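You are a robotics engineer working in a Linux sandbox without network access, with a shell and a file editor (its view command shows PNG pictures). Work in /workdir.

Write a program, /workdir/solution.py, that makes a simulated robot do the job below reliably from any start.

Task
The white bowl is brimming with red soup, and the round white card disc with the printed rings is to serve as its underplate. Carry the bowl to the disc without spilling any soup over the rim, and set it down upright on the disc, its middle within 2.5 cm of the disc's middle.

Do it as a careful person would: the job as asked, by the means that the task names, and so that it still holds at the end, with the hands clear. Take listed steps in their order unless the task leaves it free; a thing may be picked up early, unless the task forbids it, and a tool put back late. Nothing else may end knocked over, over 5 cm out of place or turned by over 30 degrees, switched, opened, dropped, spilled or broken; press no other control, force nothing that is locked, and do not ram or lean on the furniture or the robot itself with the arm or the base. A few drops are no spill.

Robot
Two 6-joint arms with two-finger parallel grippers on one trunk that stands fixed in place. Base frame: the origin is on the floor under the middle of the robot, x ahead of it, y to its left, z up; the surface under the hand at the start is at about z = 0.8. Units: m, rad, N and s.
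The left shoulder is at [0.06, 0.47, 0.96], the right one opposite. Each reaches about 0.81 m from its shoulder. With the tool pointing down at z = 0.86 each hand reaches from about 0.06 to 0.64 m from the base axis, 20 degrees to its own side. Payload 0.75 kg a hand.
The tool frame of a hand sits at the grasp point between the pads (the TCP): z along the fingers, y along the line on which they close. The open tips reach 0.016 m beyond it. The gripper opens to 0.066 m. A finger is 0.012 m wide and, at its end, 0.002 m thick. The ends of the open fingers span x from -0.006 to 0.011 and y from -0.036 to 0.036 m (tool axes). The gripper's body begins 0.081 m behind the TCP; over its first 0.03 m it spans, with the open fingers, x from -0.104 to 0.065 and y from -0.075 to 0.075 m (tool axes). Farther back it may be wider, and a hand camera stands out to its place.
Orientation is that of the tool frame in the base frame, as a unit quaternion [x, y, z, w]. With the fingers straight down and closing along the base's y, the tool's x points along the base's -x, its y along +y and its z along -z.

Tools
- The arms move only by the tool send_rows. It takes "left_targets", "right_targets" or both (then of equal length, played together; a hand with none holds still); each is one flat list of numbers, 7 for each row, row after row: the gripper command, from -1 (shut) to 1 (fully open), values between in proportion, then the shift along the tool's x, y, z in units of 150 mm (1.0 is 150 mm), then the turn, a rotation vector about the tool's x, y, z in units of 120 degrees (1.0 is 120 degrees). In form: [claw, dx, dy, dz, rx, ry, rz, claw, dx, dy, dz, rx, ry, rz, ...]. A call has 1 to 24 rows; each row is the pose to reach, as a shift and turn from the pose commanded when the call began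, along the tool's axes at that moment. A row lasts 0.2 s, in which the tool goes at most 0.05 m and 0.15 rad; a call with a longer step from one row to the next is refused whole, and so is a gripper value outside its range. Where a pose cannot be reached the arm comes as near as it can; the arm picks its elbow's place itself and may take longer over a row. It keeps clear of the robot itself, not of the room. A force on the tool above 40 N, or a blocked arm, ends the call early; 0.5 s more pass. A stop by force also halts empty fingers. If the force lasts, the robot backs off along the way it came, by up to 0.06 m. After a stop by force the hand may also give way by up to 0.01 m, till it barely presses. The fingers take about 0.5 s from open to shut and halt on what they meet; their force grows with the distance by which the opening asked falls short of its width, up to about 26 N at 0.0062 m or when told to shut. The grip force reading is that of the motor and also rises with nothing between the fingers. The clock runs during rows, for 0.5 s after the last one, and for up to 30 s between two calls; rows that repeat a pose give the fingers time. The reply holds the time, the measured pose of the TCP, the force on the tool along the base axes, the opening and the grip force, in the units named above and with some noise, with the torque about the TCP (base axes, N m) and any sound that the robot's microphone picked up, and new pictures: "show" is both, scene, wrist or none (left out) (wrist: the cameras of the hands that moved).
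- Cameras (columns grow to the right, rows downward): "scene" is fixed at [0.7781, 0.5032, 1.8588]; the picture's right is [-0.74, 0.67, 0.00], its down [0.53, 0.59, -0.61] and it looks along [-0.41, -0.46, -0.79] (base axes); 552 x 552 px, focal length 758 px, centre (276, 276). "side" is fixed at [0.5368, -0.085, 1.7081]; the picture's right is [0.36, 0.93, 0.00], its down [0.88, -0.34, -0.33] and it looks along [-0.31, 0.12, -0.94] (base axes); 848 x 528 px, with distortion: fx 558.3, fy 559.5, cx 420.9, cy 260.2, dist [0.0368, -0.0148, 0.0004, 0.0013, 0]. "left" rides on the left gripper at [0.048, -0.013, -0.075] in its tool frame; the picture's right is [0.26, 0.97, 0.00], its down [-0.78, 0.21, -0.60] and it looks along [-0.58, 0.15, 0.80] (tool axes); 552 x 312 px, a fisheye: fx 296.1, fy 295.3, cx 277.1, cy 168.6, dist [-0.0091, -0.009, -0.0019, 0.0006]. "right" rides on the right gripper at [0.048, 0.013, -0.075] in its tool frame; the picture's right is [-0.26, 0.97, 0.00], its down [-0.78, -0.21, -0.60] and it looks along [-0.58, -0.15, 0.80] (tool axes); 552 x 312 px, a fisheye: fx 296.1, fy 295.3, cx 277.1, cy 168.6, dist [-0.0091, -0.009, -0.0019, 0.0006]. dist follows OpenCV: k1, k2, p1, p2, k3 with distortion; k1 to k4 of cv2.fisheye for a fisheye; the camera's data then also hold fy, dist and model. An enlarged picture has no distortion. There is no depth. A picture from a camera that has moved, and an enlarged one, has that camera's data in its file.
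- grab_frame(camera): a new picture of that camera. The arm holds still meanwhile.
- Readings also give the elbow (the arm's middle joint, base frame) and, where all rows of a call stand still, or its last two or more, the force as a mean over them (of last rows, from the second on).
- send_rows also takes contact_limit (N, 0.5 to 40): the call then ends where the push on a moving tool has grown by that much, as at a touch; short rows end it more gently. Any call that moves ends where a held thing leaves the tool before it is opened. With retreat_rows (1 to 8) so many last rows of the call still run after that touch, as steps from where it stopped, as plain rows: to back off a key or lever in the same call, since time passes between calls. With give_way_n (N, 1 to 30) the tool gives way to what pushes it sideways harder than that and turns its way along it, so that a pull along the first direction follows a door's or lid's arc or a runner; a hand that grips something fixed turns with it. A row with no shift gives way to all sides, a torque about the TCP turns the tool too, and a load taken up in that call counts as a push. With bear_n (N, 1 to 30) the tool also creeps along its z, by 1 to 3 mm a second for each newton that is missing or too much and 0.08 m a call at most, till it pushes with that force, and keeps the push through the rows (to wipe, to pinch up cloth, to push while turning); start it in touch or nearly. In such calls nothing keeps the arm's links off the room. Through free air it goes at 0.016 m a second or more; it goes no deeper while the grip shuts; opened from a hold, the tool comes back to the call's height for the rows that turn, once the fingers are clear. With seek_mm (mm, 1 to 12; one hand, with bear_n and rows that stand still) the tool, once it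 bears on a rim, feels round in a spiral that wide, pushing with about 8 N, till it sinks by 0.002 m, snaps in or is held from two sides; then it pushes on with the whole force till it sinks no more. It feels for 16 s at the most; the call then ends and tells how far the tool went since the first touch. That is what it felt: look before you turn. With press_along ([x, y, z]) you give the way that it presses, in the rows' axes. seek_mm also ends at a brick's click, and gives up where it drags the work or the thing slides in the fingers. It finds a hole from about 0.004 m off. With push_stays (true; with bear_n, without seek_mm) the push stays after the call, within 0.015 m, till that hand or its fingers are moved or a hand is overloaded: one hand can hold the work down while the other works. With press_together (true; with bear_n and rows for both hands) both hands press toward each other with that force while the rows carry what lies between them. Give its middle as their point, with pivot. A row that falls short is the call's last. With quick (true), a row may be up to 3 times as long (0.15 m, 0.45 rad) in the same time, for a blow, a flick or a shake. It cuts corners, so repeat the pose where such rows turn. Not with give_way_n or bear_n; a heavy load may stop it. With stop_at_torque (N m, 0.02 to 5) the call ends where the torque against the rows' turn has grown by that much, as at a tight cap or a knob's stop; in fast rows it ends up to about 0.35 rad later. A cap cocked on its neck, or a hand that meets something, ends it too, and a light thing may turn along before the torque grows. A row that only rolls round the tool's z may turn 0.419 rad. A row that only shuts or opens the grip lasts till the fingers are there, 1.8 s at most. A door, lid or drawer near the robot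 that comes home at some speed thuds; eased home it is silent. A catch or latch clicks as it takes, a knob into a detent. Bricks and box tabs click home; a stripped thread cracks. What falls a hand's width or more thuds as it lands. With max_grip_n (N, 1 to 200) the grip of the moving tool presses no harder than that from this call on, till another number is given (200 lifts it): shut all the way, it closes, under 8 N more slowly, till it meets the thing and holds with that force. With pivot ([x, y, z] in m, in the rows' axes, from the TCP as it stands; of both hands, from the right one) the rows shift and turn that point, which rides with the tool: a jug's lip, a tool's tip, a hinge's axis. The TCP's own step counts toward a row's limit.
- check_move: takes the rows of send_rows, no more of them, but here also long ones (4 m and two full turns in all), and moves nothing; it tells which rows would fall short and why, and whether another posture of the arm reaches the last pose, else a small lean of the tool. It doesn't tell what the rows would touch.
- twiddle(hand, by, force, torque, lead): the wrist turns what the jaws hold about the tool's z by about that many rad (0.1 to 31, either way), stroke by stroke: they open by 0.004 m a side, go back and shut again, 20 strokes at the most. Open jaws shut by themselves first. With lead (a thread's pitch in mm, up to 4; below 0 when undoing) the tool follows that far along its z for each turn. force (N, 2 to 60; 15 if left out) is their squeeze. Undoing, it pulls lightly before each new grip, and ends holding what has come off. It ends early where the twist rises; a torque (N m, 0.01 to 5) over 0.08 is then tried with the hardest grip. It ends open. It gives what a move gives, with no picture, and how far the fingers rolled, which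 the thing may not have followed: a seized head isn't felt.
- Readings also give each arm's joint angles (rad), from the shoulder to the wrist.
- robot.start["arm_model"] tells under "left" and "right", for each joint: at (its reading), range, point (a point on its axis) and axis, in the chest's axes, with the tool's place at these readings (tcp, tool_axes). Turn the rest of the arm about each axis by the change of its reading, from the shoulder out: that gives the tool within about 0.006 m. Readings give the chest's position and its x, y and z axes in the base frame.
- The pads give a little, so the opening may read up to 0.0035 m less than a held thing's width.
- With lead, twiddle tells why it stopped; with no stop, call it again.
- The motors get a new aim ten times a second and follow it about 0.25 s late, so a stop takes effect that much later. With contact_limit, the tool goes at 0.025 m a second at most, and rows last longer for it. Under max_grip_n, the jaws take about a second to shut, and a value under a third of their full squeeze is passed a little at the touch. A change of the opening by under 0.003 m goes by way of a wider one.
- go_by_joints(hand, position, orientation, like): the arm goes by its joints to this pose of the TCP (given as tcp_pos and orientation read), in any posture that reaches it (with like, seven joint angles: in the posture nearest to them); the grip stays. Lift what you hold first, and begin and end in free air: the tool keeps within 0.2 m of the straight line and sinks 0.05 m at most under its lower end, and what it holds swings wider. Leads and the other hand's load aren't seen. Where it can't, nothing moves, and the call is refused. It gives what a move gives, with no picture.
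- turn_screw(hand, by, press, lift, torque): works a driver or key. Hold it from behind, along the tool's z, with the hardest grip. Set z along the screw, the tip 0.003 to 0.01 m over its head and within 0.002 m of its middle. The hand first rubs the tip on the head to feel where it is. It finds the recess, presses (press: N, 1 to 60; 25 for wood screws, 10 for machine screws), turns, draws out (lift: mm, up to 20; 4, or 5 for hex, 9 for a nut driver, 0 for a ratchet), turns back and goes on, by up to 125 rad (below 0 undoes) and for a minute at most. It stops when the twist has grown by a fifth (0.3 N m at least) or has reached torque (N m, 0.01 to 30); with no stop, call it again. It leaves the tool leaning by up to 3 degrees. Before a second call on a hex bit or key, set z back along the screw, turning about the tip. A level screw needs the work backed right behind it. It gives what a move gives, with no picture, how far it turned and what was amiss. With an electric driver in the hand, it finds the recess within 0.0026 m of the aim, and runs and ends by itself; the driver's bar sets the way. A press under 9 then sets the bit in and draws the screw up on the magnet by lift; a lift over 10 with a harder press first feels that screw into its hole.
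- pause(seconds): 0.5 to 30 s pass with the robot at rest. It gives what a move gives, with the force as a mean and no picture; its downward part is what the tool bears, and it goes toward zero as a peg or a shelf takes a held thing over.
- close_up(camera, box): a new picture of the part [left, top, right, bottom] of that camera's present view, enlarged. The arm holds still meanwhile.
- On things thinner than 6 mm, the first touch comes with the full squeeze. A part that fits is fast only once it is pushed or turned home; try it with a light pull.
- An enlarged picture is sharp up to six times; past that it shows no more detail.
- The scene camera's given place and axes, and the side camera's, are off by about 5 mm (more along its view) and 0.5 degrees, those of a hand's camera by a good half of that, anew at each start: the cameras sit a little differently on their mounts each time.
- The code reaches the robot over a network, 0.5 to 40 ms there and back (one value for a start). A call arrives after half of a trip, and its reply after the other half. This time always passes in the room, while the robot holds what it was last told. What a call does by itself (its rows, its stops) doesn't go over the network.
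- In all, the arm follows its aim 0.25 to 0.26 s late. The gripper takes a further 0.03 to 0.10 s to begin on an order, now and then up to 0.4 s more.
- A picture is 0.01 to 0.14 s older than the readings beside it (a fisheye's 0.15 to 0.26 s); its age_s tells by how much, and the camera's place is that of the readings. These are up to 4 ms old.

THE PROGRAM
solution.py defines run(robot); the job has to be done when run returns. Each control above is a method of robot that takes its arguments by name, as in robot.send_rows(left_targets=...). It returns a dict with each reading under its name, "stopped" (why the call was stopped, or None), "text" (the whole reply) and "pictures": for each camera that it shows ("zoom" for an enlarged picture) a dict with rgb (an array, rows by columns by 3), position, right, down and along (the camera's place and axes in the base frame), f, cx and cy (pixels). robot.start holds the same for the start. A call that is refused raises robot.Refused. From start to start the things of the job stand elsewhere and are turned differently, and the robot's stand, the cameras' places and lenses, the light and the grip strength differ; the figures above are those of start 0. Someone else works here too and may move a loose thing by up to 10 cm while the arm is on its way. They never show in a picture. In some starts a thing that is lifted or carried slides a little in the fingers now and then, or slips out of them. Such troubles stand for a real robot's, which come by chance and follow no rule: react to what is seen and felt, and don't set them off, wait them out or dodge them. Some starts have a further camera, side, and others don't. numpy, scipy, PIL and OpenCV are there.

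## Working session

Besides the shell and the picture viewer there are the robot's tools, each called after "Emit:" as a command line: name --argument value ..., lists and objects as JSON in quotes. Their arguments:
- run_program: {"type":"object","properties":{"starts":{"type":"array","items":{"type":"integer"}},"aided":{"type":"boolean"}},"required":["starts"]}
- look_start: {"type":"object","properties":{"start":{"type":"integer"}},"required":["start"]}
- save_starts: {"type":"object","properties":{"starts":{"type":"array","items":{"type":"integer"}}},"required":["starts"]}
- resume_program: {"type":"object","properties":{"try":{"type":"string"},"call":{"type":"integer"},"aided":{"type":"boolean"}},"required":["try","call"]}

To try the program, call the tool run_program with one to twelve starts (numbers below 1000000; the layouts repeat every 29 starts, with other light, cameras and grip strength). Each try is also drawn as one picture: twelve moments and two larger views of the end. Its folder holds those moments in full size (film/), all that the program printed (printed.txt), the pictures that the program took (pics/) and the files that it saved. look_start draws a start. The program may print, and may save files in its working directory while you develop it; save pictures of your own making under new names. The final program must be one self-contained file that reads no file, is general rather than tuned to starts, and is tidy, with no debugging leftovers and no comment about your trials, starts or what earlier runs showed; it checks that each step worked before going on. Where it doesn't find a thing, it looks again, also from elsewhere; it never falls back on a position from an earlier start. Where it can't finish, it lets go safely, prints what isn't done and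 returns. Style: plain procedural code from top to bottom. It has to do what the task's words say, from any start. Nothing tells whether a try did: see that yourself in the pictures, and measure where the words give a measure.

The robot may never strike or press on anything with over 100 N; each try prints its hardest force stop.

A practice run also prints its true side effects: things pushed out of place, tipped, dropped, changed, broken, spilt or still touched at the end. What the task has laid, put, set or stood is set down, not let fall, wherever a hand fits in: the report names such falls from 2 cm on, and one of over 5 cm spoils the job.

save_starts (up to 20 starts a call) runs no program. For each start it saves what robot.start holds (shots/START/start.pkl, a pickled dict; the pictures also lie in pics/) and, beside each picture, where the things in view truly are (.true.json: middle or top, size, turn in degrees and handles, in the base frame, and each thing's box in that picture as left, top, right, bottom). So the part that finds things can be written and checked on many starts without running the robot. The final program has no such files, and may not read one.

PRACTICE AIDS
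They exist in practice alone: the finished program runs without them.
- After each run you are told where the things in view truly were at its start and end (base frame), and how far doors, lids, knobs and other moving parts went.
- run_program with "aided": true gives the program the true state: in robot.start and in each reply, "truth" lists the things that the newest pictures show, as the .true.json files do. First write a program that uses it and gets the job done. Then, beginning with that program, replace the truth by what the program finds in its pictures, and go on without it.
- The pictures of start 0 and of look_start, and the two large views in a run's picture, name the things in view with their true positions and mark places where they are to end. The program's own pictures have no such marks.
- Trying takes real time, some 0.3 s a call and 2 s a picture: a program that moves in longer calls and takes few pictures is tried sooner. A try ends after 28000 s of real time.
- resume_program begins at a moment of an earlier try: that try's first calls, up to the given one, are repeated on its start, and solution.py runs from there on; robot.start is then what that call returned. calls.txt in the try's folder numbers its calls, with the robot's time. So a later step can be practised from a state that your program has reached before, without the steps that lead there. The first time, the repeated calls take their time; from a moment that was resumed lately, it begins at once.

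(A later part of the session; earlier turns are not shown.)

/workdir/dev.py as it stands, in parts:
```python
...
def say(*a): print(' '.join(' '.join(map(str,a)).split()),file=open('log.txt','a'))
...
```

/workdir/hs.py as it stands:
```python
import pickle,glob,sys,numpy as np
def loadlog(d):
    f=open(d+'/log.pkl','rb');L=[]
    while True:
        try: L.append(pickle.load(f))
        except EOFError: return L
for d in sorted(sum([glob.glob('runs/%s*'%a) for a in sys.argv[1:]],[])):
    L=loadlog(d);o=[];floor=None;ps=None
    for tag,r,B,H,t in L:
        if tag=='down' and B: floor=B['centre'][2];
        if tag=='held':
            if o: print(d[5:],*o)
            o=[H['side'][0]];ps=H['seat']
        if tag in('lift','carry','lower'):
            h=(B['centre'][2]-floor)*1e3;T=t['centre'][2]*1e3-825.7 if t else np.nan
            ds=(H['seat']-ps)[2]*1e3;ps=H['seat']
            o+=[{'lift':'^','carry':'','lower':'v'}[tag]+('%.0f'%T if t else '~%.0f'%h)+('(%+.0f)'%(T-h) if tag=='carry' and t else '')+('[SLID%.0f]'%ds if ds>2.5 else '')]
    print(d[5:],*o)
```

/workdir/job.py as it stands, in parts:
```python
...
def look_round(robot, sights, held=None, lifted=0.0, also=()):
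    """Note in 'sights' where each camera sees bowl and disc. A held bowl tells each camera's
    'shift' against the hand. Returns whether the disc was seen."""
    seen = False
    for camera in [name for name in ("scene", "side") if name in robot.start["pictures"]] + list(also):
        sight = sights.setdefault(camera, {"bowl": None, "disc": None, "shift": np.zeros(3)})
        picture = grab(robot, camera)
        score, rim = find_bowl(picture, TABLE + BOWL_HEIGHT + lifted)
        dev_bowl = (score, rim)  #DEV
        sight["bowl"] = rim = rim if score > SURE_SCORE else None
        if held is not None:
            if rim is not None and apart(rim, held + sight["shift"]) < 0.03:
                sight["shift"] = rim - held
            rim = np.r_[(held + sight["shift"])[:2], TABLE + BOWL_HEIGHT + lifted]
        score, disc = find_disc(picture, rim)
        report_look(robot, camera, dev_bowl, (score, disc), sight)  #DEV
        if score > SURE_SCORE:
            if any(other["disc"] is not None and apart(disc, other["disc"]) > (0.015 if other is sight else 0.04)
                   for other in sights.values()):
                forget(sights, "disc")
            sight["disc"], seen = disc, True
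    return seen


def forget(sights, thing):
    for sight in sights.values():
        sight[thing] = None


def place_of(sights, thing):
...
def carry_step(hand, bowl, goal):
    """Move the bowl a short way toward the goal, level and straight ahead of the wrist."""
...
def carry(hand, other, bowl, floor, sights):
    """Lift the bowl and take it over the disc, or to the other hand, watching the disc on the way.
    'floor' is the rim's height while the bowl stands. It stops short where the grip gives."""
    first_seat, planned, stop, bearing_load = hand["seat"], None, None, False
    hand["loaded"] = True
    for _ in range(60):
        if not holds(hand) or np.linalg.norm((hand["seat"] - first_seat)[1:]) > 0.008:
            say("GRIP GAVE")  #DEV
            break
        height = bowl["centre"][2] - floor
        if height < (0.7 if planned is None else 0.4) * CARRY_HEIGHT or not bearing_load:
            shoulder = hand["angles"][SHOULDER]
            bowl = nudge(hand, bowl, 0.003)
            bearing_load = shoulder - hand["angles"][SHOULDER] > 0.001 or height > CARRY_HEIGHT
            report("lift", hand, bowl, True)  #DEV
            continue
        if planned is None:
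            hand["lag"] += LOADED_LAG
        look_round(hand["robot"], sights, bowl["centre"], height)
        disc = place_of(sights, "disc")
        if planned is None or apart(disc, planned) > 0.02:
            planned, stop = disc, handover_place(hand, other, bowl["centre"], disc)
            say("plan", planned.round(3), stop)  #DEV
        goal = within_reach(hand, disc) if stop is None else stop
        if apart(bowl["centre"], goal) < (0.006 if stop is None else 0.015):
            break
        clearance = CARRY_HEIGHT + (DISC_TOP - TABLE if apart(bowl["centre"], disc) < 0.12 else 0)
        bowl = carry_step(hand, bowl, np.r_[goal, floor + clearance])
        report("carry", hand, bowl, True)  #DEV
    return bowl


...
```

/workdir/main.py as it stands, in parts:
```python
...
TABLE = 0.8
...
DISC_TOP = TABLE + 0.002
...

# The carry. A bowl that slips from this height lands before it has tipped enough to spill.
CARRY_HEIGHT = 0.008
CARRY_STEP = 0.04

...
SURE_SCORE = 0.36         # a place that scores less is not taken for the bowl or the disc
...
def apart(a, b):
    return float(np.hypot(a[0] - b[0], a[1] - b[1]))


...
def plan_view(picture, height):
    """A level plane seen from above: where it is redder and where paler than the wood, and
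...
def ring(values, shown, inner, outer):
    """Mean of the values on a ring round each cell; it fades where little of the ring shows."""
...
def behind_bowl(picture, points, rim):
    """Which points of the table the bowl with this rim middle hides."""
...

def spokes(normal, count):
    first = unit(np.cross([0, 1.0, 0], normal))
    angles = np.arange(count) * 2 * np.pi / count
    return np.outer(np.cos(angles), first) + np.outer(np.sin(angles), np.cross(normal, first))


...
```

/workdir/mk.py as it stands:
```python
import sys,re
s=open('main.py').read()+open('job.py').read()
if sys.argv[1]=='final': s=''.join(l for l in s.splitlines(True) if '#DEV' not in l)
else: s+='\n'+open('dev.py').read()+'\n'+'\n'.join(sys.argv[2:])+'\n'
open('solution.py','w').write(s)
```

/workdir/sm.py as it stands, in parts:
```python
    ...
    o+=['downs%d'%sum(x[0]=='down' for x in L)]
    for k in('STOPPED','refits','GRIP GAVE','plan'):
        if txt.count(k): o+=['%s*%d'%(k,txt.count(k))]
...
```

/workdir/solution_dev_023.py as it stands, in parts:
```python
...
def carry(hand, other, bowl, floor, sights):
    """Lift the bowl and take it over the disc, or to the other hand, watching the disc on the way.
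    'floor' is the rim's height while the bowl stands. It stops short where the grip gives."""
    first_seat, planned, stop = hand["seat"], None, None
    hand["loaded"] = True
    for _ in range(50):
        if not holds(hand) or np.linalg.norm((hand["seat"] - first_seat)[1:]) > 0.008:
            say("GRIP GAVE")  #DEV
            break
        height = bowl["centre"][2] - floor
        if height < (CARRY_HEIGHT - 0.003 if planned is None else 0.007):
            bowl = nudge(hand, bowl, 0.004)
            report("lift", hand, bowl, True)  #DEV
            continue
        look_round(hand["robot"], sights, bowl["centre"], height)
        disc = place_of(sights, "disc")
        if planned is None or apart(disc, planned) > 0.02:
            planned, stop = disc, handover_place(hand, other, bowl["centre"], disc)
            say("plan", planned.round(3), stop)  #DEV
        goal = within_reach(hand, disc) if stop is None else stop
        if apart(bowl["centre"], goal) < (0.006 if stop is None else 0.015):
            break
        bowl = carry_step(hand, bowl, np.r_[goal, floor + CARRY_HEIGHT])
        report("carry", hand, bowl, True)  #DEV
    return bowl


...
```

```bash
cd /workdir && python3 - <<'E'
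s=open('main.py').read()
s=s.replace('''def spokes(normal, count):''','''def follow_disc(picture, rim, last):
    """A new place for a disc whose middle the bowl hides, if the part that shows plainly calls for one."""
    _, pale, shown, points = plan_view(picture, DISC_TOP)
    shown &= ~behind_bowl(picture, points, rim)
    fit = ring((pale - 0.5) * shown, np.ones_like(shown), 0.016, 0.045).ravel()
    distance = np.linalg.norm(points - last, axis=2).ravel()
    scores = np.where(distance < 0.06, fit - 0.5 * distance, -1)
    top = scores.argmax()
    return points.reshape(-1, 3)[top] if fit[top] > 0.04 and scores[top] > scores[distance.argmin()] + 0.03 else None


def spokes(normal, count):''')
s=s.replace('''# The carry. A bowl that slips from this height lands before it has tipped enough to spill.
CARRY_HEIGHT = 0.008
''','''# The carry: high enough to clear the disc, and so low that a slipping bowl lands before it tips far.
CARRY_HEIGHT = 0.0075
''')
open('main.py','w').write(s)
s=open('job.py').read()
old=s[s.index('        if score > SURE_SCORE:\n            if any'):s.index('    return seen\n')]
new='''        if score > SURE_SCORE:
            seen = True
        elif sight["bowl"] is not None and sight["disc"] is not None and apart(sight["bowl"], sight["disc"]) < 0.11:
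            disc = follow_disc(picture, sight["bowl"], sight["disc"])
            if disc is not None: say("FOLLOWED", camera, ((disc - sight["disc"]) * 1e3).round())  #DEV
        else:
            disc = None
        if disc is not None:
            if any(other["disc"] is not None and apart(disc, other["disc"]) > (0.015 if other is sight else 0.04)
                   for other in sights.values()):
                forget(sights, "disc")
            sight["disc"] = disc
'''
s=s.replace(old,new)
s=s.replace("Returns whether the disc was seen.","Returns whether the disc's middle was seen.")
s=s.replace('''        clearance = CARRY_HEIGHT + (DISC_TOP - TABLE if apart(bowl["centre"], disc) < 0.12 else 0)
        bowl = carry_step(hand, bowl, np.r_[goal, floor + clearance])
''','''        bowl = carry_step(hand, bowl, np.r_[goal, floor + CARRY_HEIGHT])
''').replace("(0.7 if planned is None else 0.4)","(0.7 if planned is None else 0.5)")
open('job.py','w').write(s)
E
sed -i "s/for k in('STOPPED','refits','GRIP GAVE','plan')/for k in('STOPPED','refits','GRIP GAVE','plan','FOLLOWED')/" sm.py
python3 mk.py dev && python3 -c "import solution" && sed -n 1,35p job.py
```

```text
# ---------------------------------------------------------------- keeping track

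def look_round(robot, sights, held=None, lifted=0.0, also=()):
    """Note in 'sights' where each camera sees bowl and disc. A held bowl tells each camera's
    'shift' against the hand. Returns whether the disc's middle was seen."""
    seen = False
    for camera in [name for name in ("scene", "side") if name in robot.start["pictures"]] + list(also):
        sight = sights.setdefault(camera, {"bowl": None, "disc": None, "shift": np.zeros(3)})
        picture = grab(robot, camera)
        score, rim = find_bowl(picture, TABLE + BOWL_HEIGHT + lifted)
        dev_bowl = (score, rim)  #DEV
        sight["bowl"] = rim = rim if score > SURE_SCORE else None
        if held is not None:
            if rim is not None and apart(rim, held + sight["shift"]) < 0.03:
                sight["shift"] = rim - held
            rim = np.r_[(held + sight["shift"])[:2], TABLE + BOWL_HEIGHT + lifted]
        score, disc = find_disc(picture, rim)
        report_look(robot, camera, dev_bowl, (score, disc), sight)  #DEV
        if score > SURE_SCORE:
            seen = True
        elif sight["bowl"] is not None and sight["disc"] is not None and apart(sight["bowl"], sight["disc"]) < 0.11:
            disc = follow_disc(picture, sight["bowl"], sight["disc"])
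            if disc is not None: say("FOLLOWED", camera, ((disc - sight["disc"]) * 1e3).round())  #DEV
        else:
            disc = None
        if disc is not None:
            if any(other["disc"] is not None and apart(disc, other["disc"]) > (0.015 if other is sight else 0.04)
                   for other in sights.values()):
                forget(sights, "disc")
            sight["disc"] = disc
    return seen


def forget(sights, thing):
    for sight in sights.values():
```

Emit:
run_program --starts '[74,75,79,82,68,17]' --aided true

```text
start 74: the program ran to its end; ended at 173 s after 153 calls; force stops 0; side effects: none; picture: runs/034_start74/film.png
truly, at the start (base frame, m): bead bowl middle [0.487, -0.023, 0.826], turned -26.0 degrees; braiding disc middle [0.542, 0.008, 0.801], turned -177.0 degrees; steel bench block middle [0.595, -0.52, 0.81], turned -85.0 degrees; crimp bead packet middle [0.745, -0.096, 0.802], turned -90.0 degrees; eye pin bag middle [0.768, -0.158, 0.801], turned -90.0 degrees
truly, at the end (base frame, m): bead bowl middle [0.554, 0.006, 0.827], turned -19.0 degrees; braiding disc middle [0.553, 0.001, 0.801], turned -178.0 degrees; spray bottle trigger middle [0.392, 0.575, 1.025], turned to -0.0 degrees (shut 0.0, open 20.0); spray bottle middle [0.355, 0.575, 0.935], turned -180.0 degrees; sponge middle [0.465, 0.575, 0.816]; measuring jug middle [0.385, 0.72, 0.872], turned 110.0 degrees; chasing hammer middle [0.323, -0.747, 0.812], turned 88.0 degrees; gift box lid middle [0.595, 0.305, 0.824], turned -86.0 degrees; silver bangle middle [0.595, 0.48, 0.804], turned -90.0 degrees; steel bench block middle [0.595, -0.52, 0.81], turned -85.0 degrees; order card middle [0.435, -0.685,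 0.8], turned -87.0 degrees; gift box middle [0.595, 0.305, 0.815], turned -86.0 degrees
truly, parts that move: spray bottle trigger turns from 0 (shut) to 20 (open) degrees: -0 at the start, -0 to -0 on the way, -0 at the end; tweezer leg turns from 0 (shut) to 8 (open) degrees: -0 at the start, -0 to -0 on the way, -0 at the end; head pin bag zip turns from 0 (shut) to 80 (open) degrees: -0 at the start, -0 to -0 on the way, -0 at the end; dark bracelet last link turns from 0 (shut) to 100 (open) degrees: -0 at the start, -0 to -0 on the way, -0 at the end
The bowl stands on the disc, about 9 mm from its middle.

start 75: the program ran to its end; ended at 218 s after 192 calls; force stops 0; side effects: none; picture: runs/034_start75/film.png
truly, at the start (base frame, m): bead bowl middle [0.518, -0.089, 0.826], turned -76.0 degrees; braiding disc middle [0.629, 0.045, 0.801], turned -89.0 degrees
truly, at the end (base frame, m): bead bowl middle [0.626, 0.047, 0.827], turned -45.0 degrees; braiding disc middle [0.63, 0.044, 0.801], turned -89.0 degrees; spray bottle trigger middle [0.392, 0.575, 1.025], turned to -0.0 degrees (shut 0.0, open 20.0); spray bottle middle [0.355, 0.575, 0.935], turned 180.0 degrees; sponge middle [0.465, 0.575, 0.816]; measuring jug middle [0.385, 0.72, 0.872], turned 110.0 degrees; chasing hammer middle [0.323, -0.747, 0.812], turned 88.0 degrees; gift box lid middle [0.595, 0.305, 0.824], turned -86.0 degrees; silver bangle middle [0.595, 0.48, 0.804], turned -90.0 degrees; steel bench block middle [0.595, -0.52, 0.81], turned -85.0 degrees; gift box middle [0.595, 0.305, 0.815], turned -86.0 degrees; order card middle [0.435, -0.685, 0.8], turned -87.0 degrees; resin pendant middle [0.663, 0.423, 0.803], turned -30.0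 degrees
truly, parts that move: spray bottle trigger turns from 0 (shut) to 20 (open) degrees: -0 at the start, -0 to -0 on the way, -0 at the end; eye pin bag zip turns from 0 (shut) to 80 (open) degrees: -0 at the start, -0 to -0 on the way, -0 at the end; dark bracelet last link turns from 0 (shut) to 100 (open) degrees: -0 at the start, -0 to -0 on the way, -0 at the end; earring hook turns from 0 (shut) to 80 (open) degrees: 0 at the start, 0 to 0 on the way, 0 at the end; dark bracelet tenth link turns from 0 (shut) to 100 (open) degrees: -0 at the start, -0 to -0 on the way, -0 at the end; tweezer leg turns from 0 (shut) to 8 (open) degrees: -0 at the start, -0 to -0 on the way, -0 at the end; head pin bag zip turns from 0 (shut) to 80 (open) degrees: -0 at the start, -0 to -0 on the way, -0 at the end; amber bracelet first link turns from 0 (shut) to 100 (open) degrees: -0 at the start, -0 to -0 on the way, -0 at the end
The bowl stands on the disc, about 4 mm from its middle.

start 79: the program ran to its end; ended at 129 s after 119 calls; force stops 0; side effects: none; picture: runs/034_start79/film.png
truly, at the start (base frame, m): bead bowl middle [0.454, -0.054, 0.826], turned 1.0 degrees; braiding disc middle [0.648, 0.108, 0.801], turned -94.0 degrees; gift box lid middle [0.595, 0.355, 0.824], turned -86.0 degrees; gift box middle [0.595, 0.355, 0.815], turned -86.0 degrees; spray bottle trigger middle [0.392, 0.625, 1.025], turned to -0.0 degrees (shut 0.0, open 20.0); dip dish middle [0.705, 0.3, 0.815], turned -90.0 degrees; copper wire reel middle [0.69, 0.385, 0.81], turned -90.0 degrees; spray bottle middle [0.355, 0.625, 0.935], turned 180.0 degrees
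truly, at the end (base frame, m): bead bowl middle [0.651, 0.108, 0.827], turned 18.0 degrees; braiding disc middle [0.648, 0.108, 0.801], turned -94.0 degrees; spray bottle trigger middle [0.392, 0.625, 1.025], turned to -0.0 degrees (shut 0.0, open 20.0); spray bottle middle [0.355, 0.625, 0.935], turned 180.0 degrees; chasing hammer middle [0.323, -0.697, 0.812], turned 88.0 degrees; order card middle [0.435, -0.635, 0.8], turned -87.0 degrees; sponge middle [0.465, 0.625, 0.816]; gift box lid middle [0.595, 0.355, 0.824], turned -86.0 degrees; steel bench block middle [0.595, -0.47, 0.81], turned -85.0 degrees; gift box middle [0.595, 0.355, 0.815], turned -86.0 degrees; rubber stamp middle [0.59, -0.58, 0.839], turned -10.0 degrees; silver bangle middle [0.595, 0.53, 0.804], turned -90.0 degrees; measuring jug middle [0.385, 0.77, 0.872], turned 110.0 degrees
truly, parts that move: spray bottle trigger turns from 0 (shut) to 20 (open) degrees: -0 at the start, -0 to -0 on the way, -0 at the end; tweezer leg turns from 0 (shut) to 8 (open) degrees: -0 at the start, -0 to -0 on the way, -0 at the end; dark bracelet last link turns from 0 (shut) to 100 (open) degrees: -0 at the start, -0 to -0 on the way, -0 at the end; eye pin bag zip turns from 0 (shut) to 80 (open) degrees: -0 at the start, -0 to -0 on the way, -0 at the end; head pin bag zip turns from 0 (shut) to 80 (open) degrees: -0 at the start, -0 to -0 on the way, -0 at the end; amber bracelet first link turns from 0 (shut) to 100 (open) degrees: -0 at the start, -0 to -0 on the way, -0 at the end; amber bracelet second link turns from 0 (shut) to 100 (open) degrees: -0 at the start, -0 to -0 on the way, -0 at the end
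The bowl stands on the disc, about 1 mm from its middle.

start 82: the program ran to its end; ended at 96 s after 87 calls; force stops 0; side effects: none; picture: runs/034_start82/film.png
truly, at the start (base frame, m): bead bowl middle [0.435, 0.026, 0.826], turned -68.0 degrees; braiding disc middle [0.546, 0.17, 0.801], turned 36.0 degrees; gift box lid middle [0.545, 0.405, 0.824], turned -86.0 degrees; gift box middle [0.545, 0.405, 0.815], turned -86.0 degrees; dip dish middle [0.655, 0.35, 0.815], turned -90.0 degrees; copper wire reel middle [0.64, 0.435, 0.81], turned -90.0 degrees; resin pendant middle [0.613, 0.523, 0.803], turned -30.0 degrees; silver bangle middle [0.545, 0.58, 0.804], turned -90.0 degrees; spray bottle middle [0.305, 0.675, 0.935], turned -180.0 degrees; tweezers middle [0.712, 0.207, 0.803], turned -90.0 degrees; tweezer leg middle [0.723, 0.209, 0.803], turned to -0.0 degrees (shut 0.0, open 8.0); sponge middle [0.415, 0.675, 0.816]; head pin middle [0.715, 0.157, 0.803], turned -90.0 degrees; head pin bag middle [0.731, 0.155, 0.803], turned -90.0 degrees; crimp tube packet middle [0.703, 0.082, 0.804], turned -90.0 degrees; amber bracelet first link middle [0.78, 0.21, 0.801], turned to -0.0 degrees (shut 0.0, open 100.0)
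truly, at the end (base frame, m): bead bowl middle [0.548, 0.166, 0.827], turned -43.0 degrees; braiding disc middle [0.548, 0.169, 0.801], turned 36.0 degrees; spray bottle middle [0.305, 0.675, 0.935], turned -180.0 degrees; chasing hammer middle [0.273, -0.647, 0.812], turned 88.0 degrees; order card middle [0.385, -0.585, 0.8], turned -87.0 degrees; gift box lid middle [0.545, 0.405, 0.824], turned -86.0 degrees; rubber stamp middle [0.54, -0.53, 0.839], turned -10.0 degrees; gift box middle [0.545, 0.405, 0.815], turned -86.0 degrees; steel bench block middle [0.545, -0.42, 0.81], turned -85.0 degrees; sponge middle [0.415, 0.675, 0.816]; silver bangle middle [0.545, 0.58, 0.804], turned -90.0 degrees; copper blank middle [0.615, -0.425, 0.801], turned -90.0 degrees; resin pendant middle [0.613, 0.523, 0.803], turned -30.0 degrees; copper wire reel middle [0.64, 0.435, 0.81], turned -90.0 degrees; silver ring middle [0.615, 0.58, 0.803], turned -90.0 degrees; dip dish middle [0.655, 0.35, 0.815], turned -90.0 degrees
truly, parts that move: tweezer leg turns from 0 (shut) to 8 (open) degrees: -0 at the start, -0 to -0 on the way, -0 at the end; amber bracelet first link turns from 0 (shut) to 100 (open) degrees: -0 at the start, -0 to -0 on the way, -0 at the end; dark bracelet last link turns from 0 (shut) to 100 (open) degrees: -0 at the start, -0 to -0 on the way, -0 at the end; eye pin bag zip turns from 0 (shut) to 80 (open) degrees: -0 at the start, -0 to -0 on the way, -0 at the end; head pin bag zip turns from 0 (shut) to 80 (open) degrees: -0 at the start, -0 to -0 on the way, -0 at the end
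The bowl stands on the disc, about 4 mm from its middle.

start 68: the program ran to its end; ended at 136 s after 129 calls; force stops 0; side effects: none; picture: runs/034_start68/film.png
truly, at the start (base frame, m): bead bowl middle [0.424, -0.229, 0.826], turned 161.0 degrees; braiding disc middle [0.555, -0.004, 0.801], turned 37.0 degrees; steel bench block middle [0.545, -0.52, 0.81], turned -85.0 degrees; copper blank middle [0.615, -0.525, 0.801], turned -90.0 degrees; leather tag middle [0.662, -0.474, 0.801], turned -96.0 degrees; rubber stamp middle [0.54, -0.63, 0.839], turned -10.0 degrees; gift box lid middle [0.545, 0.305, 0.824], turned -86.0 degrees; eye pin bag middle [0.717, -0.158, 0.801], turned -90.0 degrees; leather tag middle [0.7, -0.47, 0.801], turned -82.0 degrees
truly, at the end (base frame, m): bead bowl middle [0.558, -0.004, 0.827], turned -173.0 degrees; braiding disc middle [0.556, -0.003, 0.801], turned 37.0 degrees; spray bottle trigger middle [0.342, 0.575, 1.025], turned to -0.0 degrees (shut 0.0, open 20.0); spray bottle middle [0.305, 0.575, 0.935], turned 180.0 degrees; sponge middle [0.415, 0.575, 0.816]; gift box lid middle [0.545, 0.305, 0.824], turned -86.0 degrees; measuring jug middle [0.335, 0.72, 0.872], turned 110.0 degrees; silver bangle middle [0.545, 0.48, 0.804], turned -90.0 degrees; steel bench block middle [0.545, -0.52, 0.81], turned -85.0 degrees; gift box middle [0.545, 0.305, 0.815], turned -86.0 degrees; chasing hammer middle [0.273, -0.747, 0.812], turned 88.0 degrees; order card middle [0.385, -0.685, 0.8], turned -87.0 degrees; rubber stamp middle [0.54, -0.63, 0.839], turned -10.0 degrees; resin pendant middle [0.613, 0.423, 0.803], turned -30.0 degrees; silver ring middle [0.615, 0.48, 0.803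], turned -90.0 degrees; copper blank middle [0.615, -0.525, 0.801], turned -90.0 degrees
truly, parts that move: spray bottle trigger turns from 0 (shut) to 20 (open) degrees: -0 at the start, -0 to -0 on the way, -0 at the end; eye pin bag zip turns from 0 (shut) to 80 (open) degrees: -0 at the start, -0 to -0 on the way, -0 at the end; dark bracelet last link turns from 0 (shut) to 100 (open) degrees: -0 at the start, -0 to -0 on the way, -0 at the end; earring hook turns from 0 (shut) to 80 (open) degrees: 0 at the start, 0 to 0 on the way, 0 at the end; dark bracelet tenth link turns from 0 (shut) to 100 (open) degrees: -0 at the start, -0 to -0 on the way, -0 at the end; green bag zip turns from 0 (shut) to 80 (open) degrees: -0 at the start, -0 to -0 on the way, -0 at the end
The bowl stands on the disc, about 2 mm from its middle.

start 17: the program ran to its end; ended at 207 s after 180 calls; force stops 0; side effects: none; picture: runs/034_start17/film.png
truly, at the start (base frame, m): bead bowl middle [0.518, -0.089, 0.826], turned -76.0 degrees; braiding disc middle [0.629, 0.045, 0.801], turned -89.0 degrees
truly, at the end (base frame, m): bead bowl middle [0.627, 0.046, 0.827], turned -47.0 degrees; braiding disc middle [0.632, 0.043, 0.801], turned -88.0 degrees; spray bottle middle [0.355, 0.575, 0.935], turned -180.0 degrees; sponge middle [0.465, 0.575, 0.816]; chasing hammer middle [0.323, -0.747, 0.812], turned 88.0 degrees; gift box lid middle [0.595, 0.305, 0.824], turned -86.0 degrees; silver bangle middle [0.595, 0.48, 0.804], turned -90.0 degrees; steel bench block middle [0.595, -0.52, 0.81], turned -85.0 degrees; gift box middle [0.595, 0.305, 0.815], turned -86.0 degrees; order card middle [0.435, -0.685, 0.8], turned -87.0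 degrees; rubber stamp middle [0.59, -0.63, 0.839], turned -10.0 degrees; resin pendant middle [0.663, 0.423, 0.803], turned -30.0 degrees
truly, parts that move: dark bracelet fifth link turns from 0 (shut) to 100 (open) degrees: -0 at the start, -0 to -0 on the way, -0 at the end; dark bracelet fourth link turns from 0 (shut) to 100 (open) degrees: -0 at the start, -0 to -0 on the way, -0 at the end; tweezer leg turns from 0 (shut) to 8 (open) degrees: -0 at the start, -0 to -0 on the way, -0 at the end; earring hook turns from 0 (shut) to 80 (open) degrees: 0 at the start, 0 to 0 on the way, 0 at the end; dark bracelet ninth link turns from 0 (shut) to 100 (open) degrees: -0 at the start, -0 to -0 on the way, -0 at the end; dark bracelet eighth link turns from 0 (shut) to 100 (open) degrees: 0 at the start, 0 to 0 on the way, 0 at the end; dark bracelet seventh link turns from 0 (shut) to 100 (open) degrees: -0 at the start, -0 to -0 on the way, -0 at the end; eye pin bag zip turns from 0 (shut) to 80 (open) degrees: -0 at the start, -0 to -0 on the way, -0 at the end
The bowl stands on the disc, about 4 mm from its middle.
```

```bash
cd /workdir && python3 sm.py 034; python3 hs.py 034; grep -h -E "STOPPED|FOLLOWED" runs/034*/log.txt; grep -v "^look" runs/034_start74/log.txt | cut -c1-190 | head -50
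```

```text
034_start17 t-2/1 l-1/1 h-1/1 [r op3.6/33 cx1.6 el83] t0/1 l1/1 h0/1 [l op3.8/32 cx2.4 el73] esttilt1.0 Fmax31 elmin35 nmin33/27 tilt2 z3..8 downs3 STOPPED*2 refits*1 plan*2 miss 172.3,167.1,3.6
034_start68 t6/5 l3/1 h0/1 [r op3.4/33 cx9.9 el123] esttilt1.5 Fmax30 elmin45 nmin24/23 tilt2 z6..14 downs3 refits*2 plan*1 miss 257.3,2.0
034_start74 t-5/3 l-1/1 h1/1 [l op3.6/32 cx5.6 el62] t0/1 l1/0 h0/0 [r op3.4/32 cx4.6 el62] esttilt1.8 Fmax29 elmin51 nmin37/27 tilt2 z1..9 downs4 STOPPED*1 refits*2 GRIP GAVE*1 plan*2 FOLLOWED*1 miss 63.9,18.4,8.7
034_start75 t-2/1 l-1/1 h-1/1 [r op3.6/33 cx-0.2 el82] t0/1 l1/1 h0/1 [l op3.6/33 cx3.9 el73] esttilt1.2 Fmax31 elmin33 nmin34/26 tilt2 z1..9 downs2 plan*2 miss 173.9,169.2,4.0
034_start79 t0/2 l1/1 h0/0 [l op5.0/33 cx1.5 el61] esttilt1.2 Fmax34 elmin38 nmin31/26 tilt2 z5..12 downs3 STOPPED*1 plan*1 miss 254.0,0.9
034_start82 t1/3 l1/0 h1/1 [l op4.0/33 cx0.5 el87] esttilt1.2 Fmax23 elmin87 nmin28/27 tilt2 z1..8 downs1 STOPPED*1 plan*1 miss 178.3,4.1
034_start17 r ^1 ^1 ^3 ^8 5(+1) 7(+1) 8(+0) v5 v1 v0 v0 v0
034_start17 l ^1 ^4 ^7 4(-0) 7(-1) 5(-1) 3(-1) 4(-2) 7(-0) 4(-1) v1 v1 v1
034_start68 r ^0 ^2 ^3 ^10 7(+3) 11(+3) 10(+3) 10(+3) 9(+4) 11(+4) 11(+4) 14(+4) 6(+4) ^11 v3 v3 v1 v1 v1
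034_start74 l ^1 ^2 ^2 ^3 ^4 ^9 9(+1) 1(-48)
034_start74 r ^1 ^1 ^1 ^3 ^2 ^5 7(+1) 2(+1) ^14 v7 v3 v1 v1 v2
034_start75 r ^0 ^0 ^1 ^3 ^4 ^6 9(+1) 7(+1) 7(+1) v4 v1 v0 v0
034_start75 l ^0 ^2 ^4 ^4 ^5 4(-1) 7(+0) 5(-1) 5(+0) 1(-1) ^6 8(-1) 2(-1) ^9 v4 v1 v1 v1
034_start79 l ^0 ^1 ^1 ^3 ^4 ^4 ^8 8(+2) 12(+3) 10(+2) 10(+2) 6(+2) 5(+2) 10(+2) 7(+2) v4 v1 v1 v1
034_start82 l ^1 ^4 ^8 8(+0) 6(+0) 7(-2) 6(-0) 1(-1)[SLID4] ^8 v5 v2 v1 v1
STOPPED stopped in row 19 (right hand): the held thing left the tool; the commanded pose is now the measured one []
STOPPED stopped in row 16 (left hand): the held thing left the tool; the commanded pose is now the measured one []
STOPPED stopped in row 10 (left hand): the held thing left the tool; the commanded pose is now the measured one []
FOLLOWED scene [10. -5. -0.]
STOPPED stopped in row 1 (left hand): the held thing left the tool; the commanded pose is now the measured one []
STOPPED stopped in row 15 (left hand): the held thing left the tool; the commanded pose is now the measured one []
SURVEY [ 0.486 -0.024 0.851] [0.541 0.008 0.802] miss 63.9
standing 0.74 [ 0.478 -0.022 0.851] [(63, 52), (62, 52)]
h100 l t14 z941.2 el63 lag [ 0.6 -0.2 -0.2] F11 op65.8/0 | n 63 52 tilt [0.9 0.6] c [ -1.5 -49.8 107.6] [ 1.7 -15.7] at [481 -23 851] | [487 -23 826] 2 -26.0
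standing 0.65 [ 0.478 -0.022 0.851] [(53, 53), (55, 53)]
h45 l t17 z889.6 el65 lag [ 0.6 0.4 -0.2] F8 op65.8/0 | n 55 53 tilt [1.5 0.5] c [ -1.8 -53.9 55.3] [ 0.8 -16.1] at [482 -22 851] | [487 -23 826] 2 -26.0
standing 0.29 [ 0.479 -0.021 0.851] [(45, 38)]
down l t21 z844.6 el47 lag [ 1. -1.1 0.6] F30 op32.0/0 | n 45 38 tilt [1.1 0.3] c [ 1.8 -56.2 -2. ] [-1.5 -6.7] at [482 -22 853] | [487 -23 826] 2 -26.0
standing 0.29 [ 0.478 -0.02 0.853] [(51, 48)]
down l t23 z846.9 el45 lag [ 0.4 -0.1 -0.2] F32 op32.0/0 | n 51 48 tilt [1.4 0.3] c [ 2.7 -53.1 0.5] [ 0.6 -6.5] at [482 -22 852] | [487 -23 826] 2 -26.0
touch l t27 z848.2 el44 lag [ 0.1 0.7 -0.5] F8 op6.2/4 | [484 -24 827] 2 -31.0
laid l t32 z841.4 el61 lag [-2.4 1.3 -0.9] F32 op4.4/4 | [484 -24 826] 2 -32.0
held l t38 z841.8 el62 lag [-1.8 0.2 -0.2] F25 op3.6/32 | n 37 43 tilt [1.8 0.1] c [ 5.6 -51.1 4.1] [ 0.5 -15.2] at [479 -21 851] | [483 -23 826] 2 -31.0
lift l t42 z842.6 el62 lag [-2.5 0.4 -0.5] F13 op3.6/32 | n 46 41 tilt [ 0.4 -0.5] c [ 6.3 -51.4 3.5] [ 0.7 -15.2] at [475 -22 853] | [479 -24 827] 0 -32.0
lift l t45 z843.3 el63 lag [-2.7 0.2 -0.4] F12 op3.6/32 | n 47 42 tilt [ 0.3 -0.3] c [ 6.1 -51.6 3.7] [ 0.8 -15.4] at [473 -24 853] | [477 -25 828] 0 -32.0
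lift l t48 z844.1 el63 lag [-2.8 0. -0.4] F13 op3.6/32 | n 48 42 tilt [-0.1 -0.5] c [ 6.5 -51.5 4.3] [ 0.9 -15.4] at [472 -24 854] | [476 -26 828] 1 -32.0
lift l t50 z845.0 el63 lag [-3.1 0.3 -0.6] F29 op3.6/32 | n 46 42 tilt [-0.1 -0.5] c [ 6.4 -51.5 3.8] [ 0.8 -15.3] at [472 -24 855] | [476 -26 829] 1 -32.0
lift l t54 z846.3 el63 lag [-3.3 0.3 -1. ] F14 op3.6/32 | n 49 42 tilt [-0.3 -0.6] c [ 6.4 -51.6 4. ] [ 0.9 -15.4] at [472 -24 856] | [475 -25 830] 1 -32.0
lift l t56 z850.3 el63 lag [-3.1 0.1 -0.6] F26 op3.6/31 | n 49 42 tilt [0.3 0.2] c [ 6.1 -51.2 3.9] [ 0.9 -15.5] at [473 -24 861] | [477 -26 835] 0 -32.0
plan [0.537 0.008 0.803] None
carry l t61 z850.6 el59 lag [-0.1 -0.4 -0.5] F12 op3.6/32 | n 50 42 tilt [0.1 0.2] c [ 5.9 -51.2 4.1] [ 0.6 -15.5] at [505 -9 861] | [509 -11 835] 0 -25.0
STOPPED stopped in row 10 (left hand): the held thing left the tool; the commanded pose is now the measured one []
refits [None, None, None, (7, 18), None, (8, 19)]
carry l t68 z889.6 el53 lag [ 0. -0.1 0.1] F5 op0.2/25 | n 50 42 tilt [-0.1 1.4] c [ 6. -51.4 3.8] [ 0.6 -15.5] at [525 -3 901] | [531 -10 827] 0 -21.0
GRIP GAVE
open l t71 z889.3 el53 lag [-0. -0.1 0.1] F1 op12.1/0 | [531 -10 827] 0 -21.0
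SURVEY [ 0.526 -0.008 0.852] [0.537 0.007 0.803] miss 18.4
standing 0.72 [0.537 0.001 0.852] [(54, 57), (55, 58)]
h100 r t88 z937.0 el61 lag [ 0.1 -0.1 -0.5] F23 op65.9/0 | n 55 58 tilt [ 0.3 -0.4] c [ -2.5 68.8 103.9] [ 3.1 11.5] at [536 1 855] | [531 -10 827] 0 -21.0
standing 0.72 [0.529 0.003 0.855] [(66, 59), (66, 58)]
h45 r t91 z888.9 el63 lag [ 0.1 0.7 -0.8] F6 op65.9/0 | n 66 59 tilt [ 0.3 -0.3] c [ 4.3 51.1 53.7] [ 0.5 15.6] at [531 2 855] | [531 -10 827] 0 -21.0
standing 0.35 [0.526 0.002 0.855] [(37, 38), (37, 39)]
down r t95 z845.6 el53 lag [ 0.1 -0.2 0.2] F28 op31.7/0 | n 37 39 tilt [0.4 0.2] c [ 2.5 52.2 4.6] [ 0.6 10.9] at [528 2 854] | [531 -10 827] 0 -21.0
standing 0.36 [0.526 0.002 0.854] [(44, 40), (45, 40)]
down r t97 z843.1 el53 lag [-1.7 1.4 -1. ] F23 op31.7/0 | n 45 40 tilt [ 0.2 -0.1] c [ 4.4 52.9 1.9] [-0.4 10.9] at [528 2 854] | [531 -10 827] 0 -21.0
touch r t100 z843.1 el53 lag [-1.6 1.2 -0.9] F23 op4.7/4 | [531 -9 827] 0 -21.0
laid r t103 z839.7 el62 lag [-1.8 1.1 -0.8] F26 op3.9/2 | [531 -9 827] 2 -20.0
held r t110 z840.3 el62 lag [-1.4 0.3 0.1] F24 op3.4/32 | n 37 37 tilt [ 0.4 -0.4] c [ 4.6 55.1 2.7] [-0.2 15.9] at [526 3 856] | [531 -9 827] 1 -20.0
lift r t113 z841.0 el62 lag [-2.1 0.2 -0. ] F12 op3.4/31 | n 39 37 tilt [0.1 0.2] c [ 4.8 55.2 3.1] [-0.3 16.1] at [525 2 856] | [529 -11 827] 0 -20.0
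lift r t116 z841.2 el62 lag [-2.4 0.2 0. ] F18 op3.4/32 | n 39 35 tilt [0. 0.4] c [ 4.5 55.3 3.3] [-0.3 15.9] at [525 1 856] | [529 -11 827] 0 -20.0
lift r t119 z841.4 el62 lag [-2.6 0.1 0. ] F15 op3.4/32 | n 39 39 tilt [0. 0.7] c [ 4.4 55.3 3.2] [-0.2 15.9] at [524 0 856] | [528 -12 827] 1 -20.0
lift r t122 z842.7 el62 lag [-2.7 0.1 -0.4] F24 op3.4/32 | n 39 36 tilt [0.2 0.3] c [ 4.6 55.6 3.6] [ 0.1 16. ] at [526 1 858] | [530 -11 829] 0 -21.0
lift r t125 z842.8 el62 lag [-3. 0.3 -0.6] F25 op3.4/32 | n 39 37 tilt [0.2 1. ] c [ 4.4 55.5 3.4] [-0.2 16.1] at [524 -1 857] | [527 -13 828] 1 -21.0
lift r t128 z844.9 el63 lag [-3.1 0.1 -0.3] F28 op3.4/32 | n 38 37 tilt [-0.2 -0.1] c [ 4.5 55.1 3.5] [-0.2 16.2] at [525 2 860] | [530 -9 831] 1 -21.0
FOLLOWED scene [10. -5. -0.]
plan [0.542 0.015 0.805] None
carry r t132 z846.0 el57 lag [-0.4 -0.3 -0.4] F28 op3.4/32 | n 37 36 tilt [-0.6 0.1] c [ 4.8 55.2 3.6] [-0.2 16.2] at [535 10 861] | [538 -2 833] 1 -19.0
carry r t138 z841.7 el52 lag [-0.6 0.3 -1. ] F28 op3.4/31 | n 39 40 tilt [0.2 0.9] c [ 4.6 55.4 3.6] [ 0. 16.1] at [541 12 856] | [544 0 828] 1 -18.0
refits [(37, 22), (37, 27), (37, 22)]
lift r t142 z852.7 el51 lag [-2.9 0.4 -1. ] F12 op3.4/32 | n 37 27 tilt [-0.2 -0.8] c [ 7.1 54.9 4.5] [ 1. 16.3] at [546 18 868] | [551 5 840] 1 -19.0
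lower r t146 z846.4 el51 lag [-0.8 0.7 -0.8] F15 op3.4/32 | n 39 37 tilt [0.1 0.4] c [ 4.8 55.6 3.3] [ 0.1 16.1] at [545 13 861] | [549 1 833] 0 -19.0
```

```bash
cd /workdir && sed -i 's/^CARRY_HEIGHT = 0.0075/CARRY_HEIGHT = 0.008/' main.py && python3 mk.py final && python3 -c "import solution" && cp solution.py final_b.py && diff final_a.py final_b.py; awk 'length>120' solution.py
```

```text
40a41
> LEAST_BEND = 0.2          # the elbow is never quite straight
46c47
< # The carry. A bowl that slips from this height lands before it has tipped enough to spill.
---
> # The carry: high enough to clear the disc, and so low that a slipping bowl lands before it tips far.
101a103,104
>     limits = np.array(model["range"])[JOINTS]
>     limits[ELBOW, 0] = LEAST_BEND
106c109
<         "range": np.array(model["range"])[JOINTS],
---
>         "range": limits,
128a132
>     low, high = hand["range"].T
132c136,140
<         if np.abs(error).max() < 1e-6:
---
>         step = np.linalg.lstsq(jacobian, error, rcond=1e-4)[0]
>         free = np.where(step < 0, angles > low, angles < high)
>         step = np.linalg.lstsq(jacobian * free, error, rcond=1e-4)[0]
>         size = np.abs(step).max()
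>         if size < 1e-6:
134,136c142
<         step = np.linalg.solve(jacobian.T @ jacobian + 1e-6 * np.eye(6), jacobian.T @ error)
<         angles = np.clip(angles + step * min(1, 0.3 / np.abs(step).max()), *hand["range"].T)
<         angles[ELBOW] = max(angles[ELBOW], 0.2)
---
>         angles = np.clip(angles + step * min(1, 0.3 / size), low, high)
211,213c217,218
< def glide(hand, position, rotation, speed):
<     """Go to a pose; a stretched arm raises one of its two big joints before it lowers the other."""
<     goal = inverse(hand, position, rotation, hand["angles"])
---
> def travel(hand, goal, speed):
>     """Go to joint angles; a stretched arm raises one of its two big joints before it lowers the other."""
216a222,223
>     if abs(goal[ELBOW] - hand["angles"][ELBOW]) > np.radians(25):
>         return travel(hand, middle, speed) and travel(hand, goal, speed)
221a229,232
> def glide(hand, position, rotation, speed):
>     return travel(hand, inverse(hand, position, rotation, hand["angles"]), speed)
> 
> 
331a343,353
> def follow_disc(picture, rim, last):
>     """A new place for a disc whose middle the bowl hides, if the part that shows plainly calls for one."""
>     _, pale, shown, points = plan_view(picture, DISC_TOP)
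>     shown &= ~behind_bowl(picture, points, rim)
>     fit = ring((pale - 0.5) * shown, np.ones_like(shown), 0.016, 0.045).ravel()
>     distance = np.linalg.norm(points - last, axis=2).ravel()
>     scores = np.where(distance < 0.06, fit - 0.5 * distance, -1)
>     top = scores.argmax()
>     return points.reshape(-1, 3)[top] if fit[top] > 0.04 and scores[top] > scores[distance.argmin()] + 0.03 else None
> 
> 
417c439
<     'shift' against the hand. Returns whether the disc was seen."""
---
>     'shift' against the hand. Returns whether the disc's middle was seen."""
429a452,457
>             seen = True
>         elif sight["bowl"] is not None and sight["disc"] is not None and apart(sight["bowl"], sight["disc"]) < 0.11:
>             disc = follow_disc(picture, sight["bowl"], sight["disc"])
>         else:
>             disc = None
>         if disc is not None:
433c461
<             sight["disc"], seen = disc, True
---
>             sight["disc"] = disc
635c663
<         if height < (0.7 if planned is None else 0.4) * CARRY_HEIGHT or not bearing_load:
---
>         if height < (0.7 if planned is None else 0.5) * CARRY_HEIGHT or not bearing_load:
649,650c677
<         clearance = CARRY_HEIGHT + (DISC_TOP - TABLE if apart(bowl["centre"], disc) < 0.12 else 0)
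<         bowl = carry_step(hand, bowl, np.r_[goal, floor + clearance])
---
>         bowl = carry_step(hand, bowl, np.r_[goal, floor + CARRY_HEIGHT])
675c702,703
<     for way, speed in ((0.02 * (UP - hand["rotation"][:, 2]), 0.03), (0.06 * UP, 0.08)):
---
>     back = turn(UP * bearing(hand["position"], hand["shoulder"]))[:, 0]
>     for way, speed in ((0.02 * (UP - hand["rotation"][:, 2]), 0.03), (0.06 * UP + 0.02 * back, 0.08)):
```

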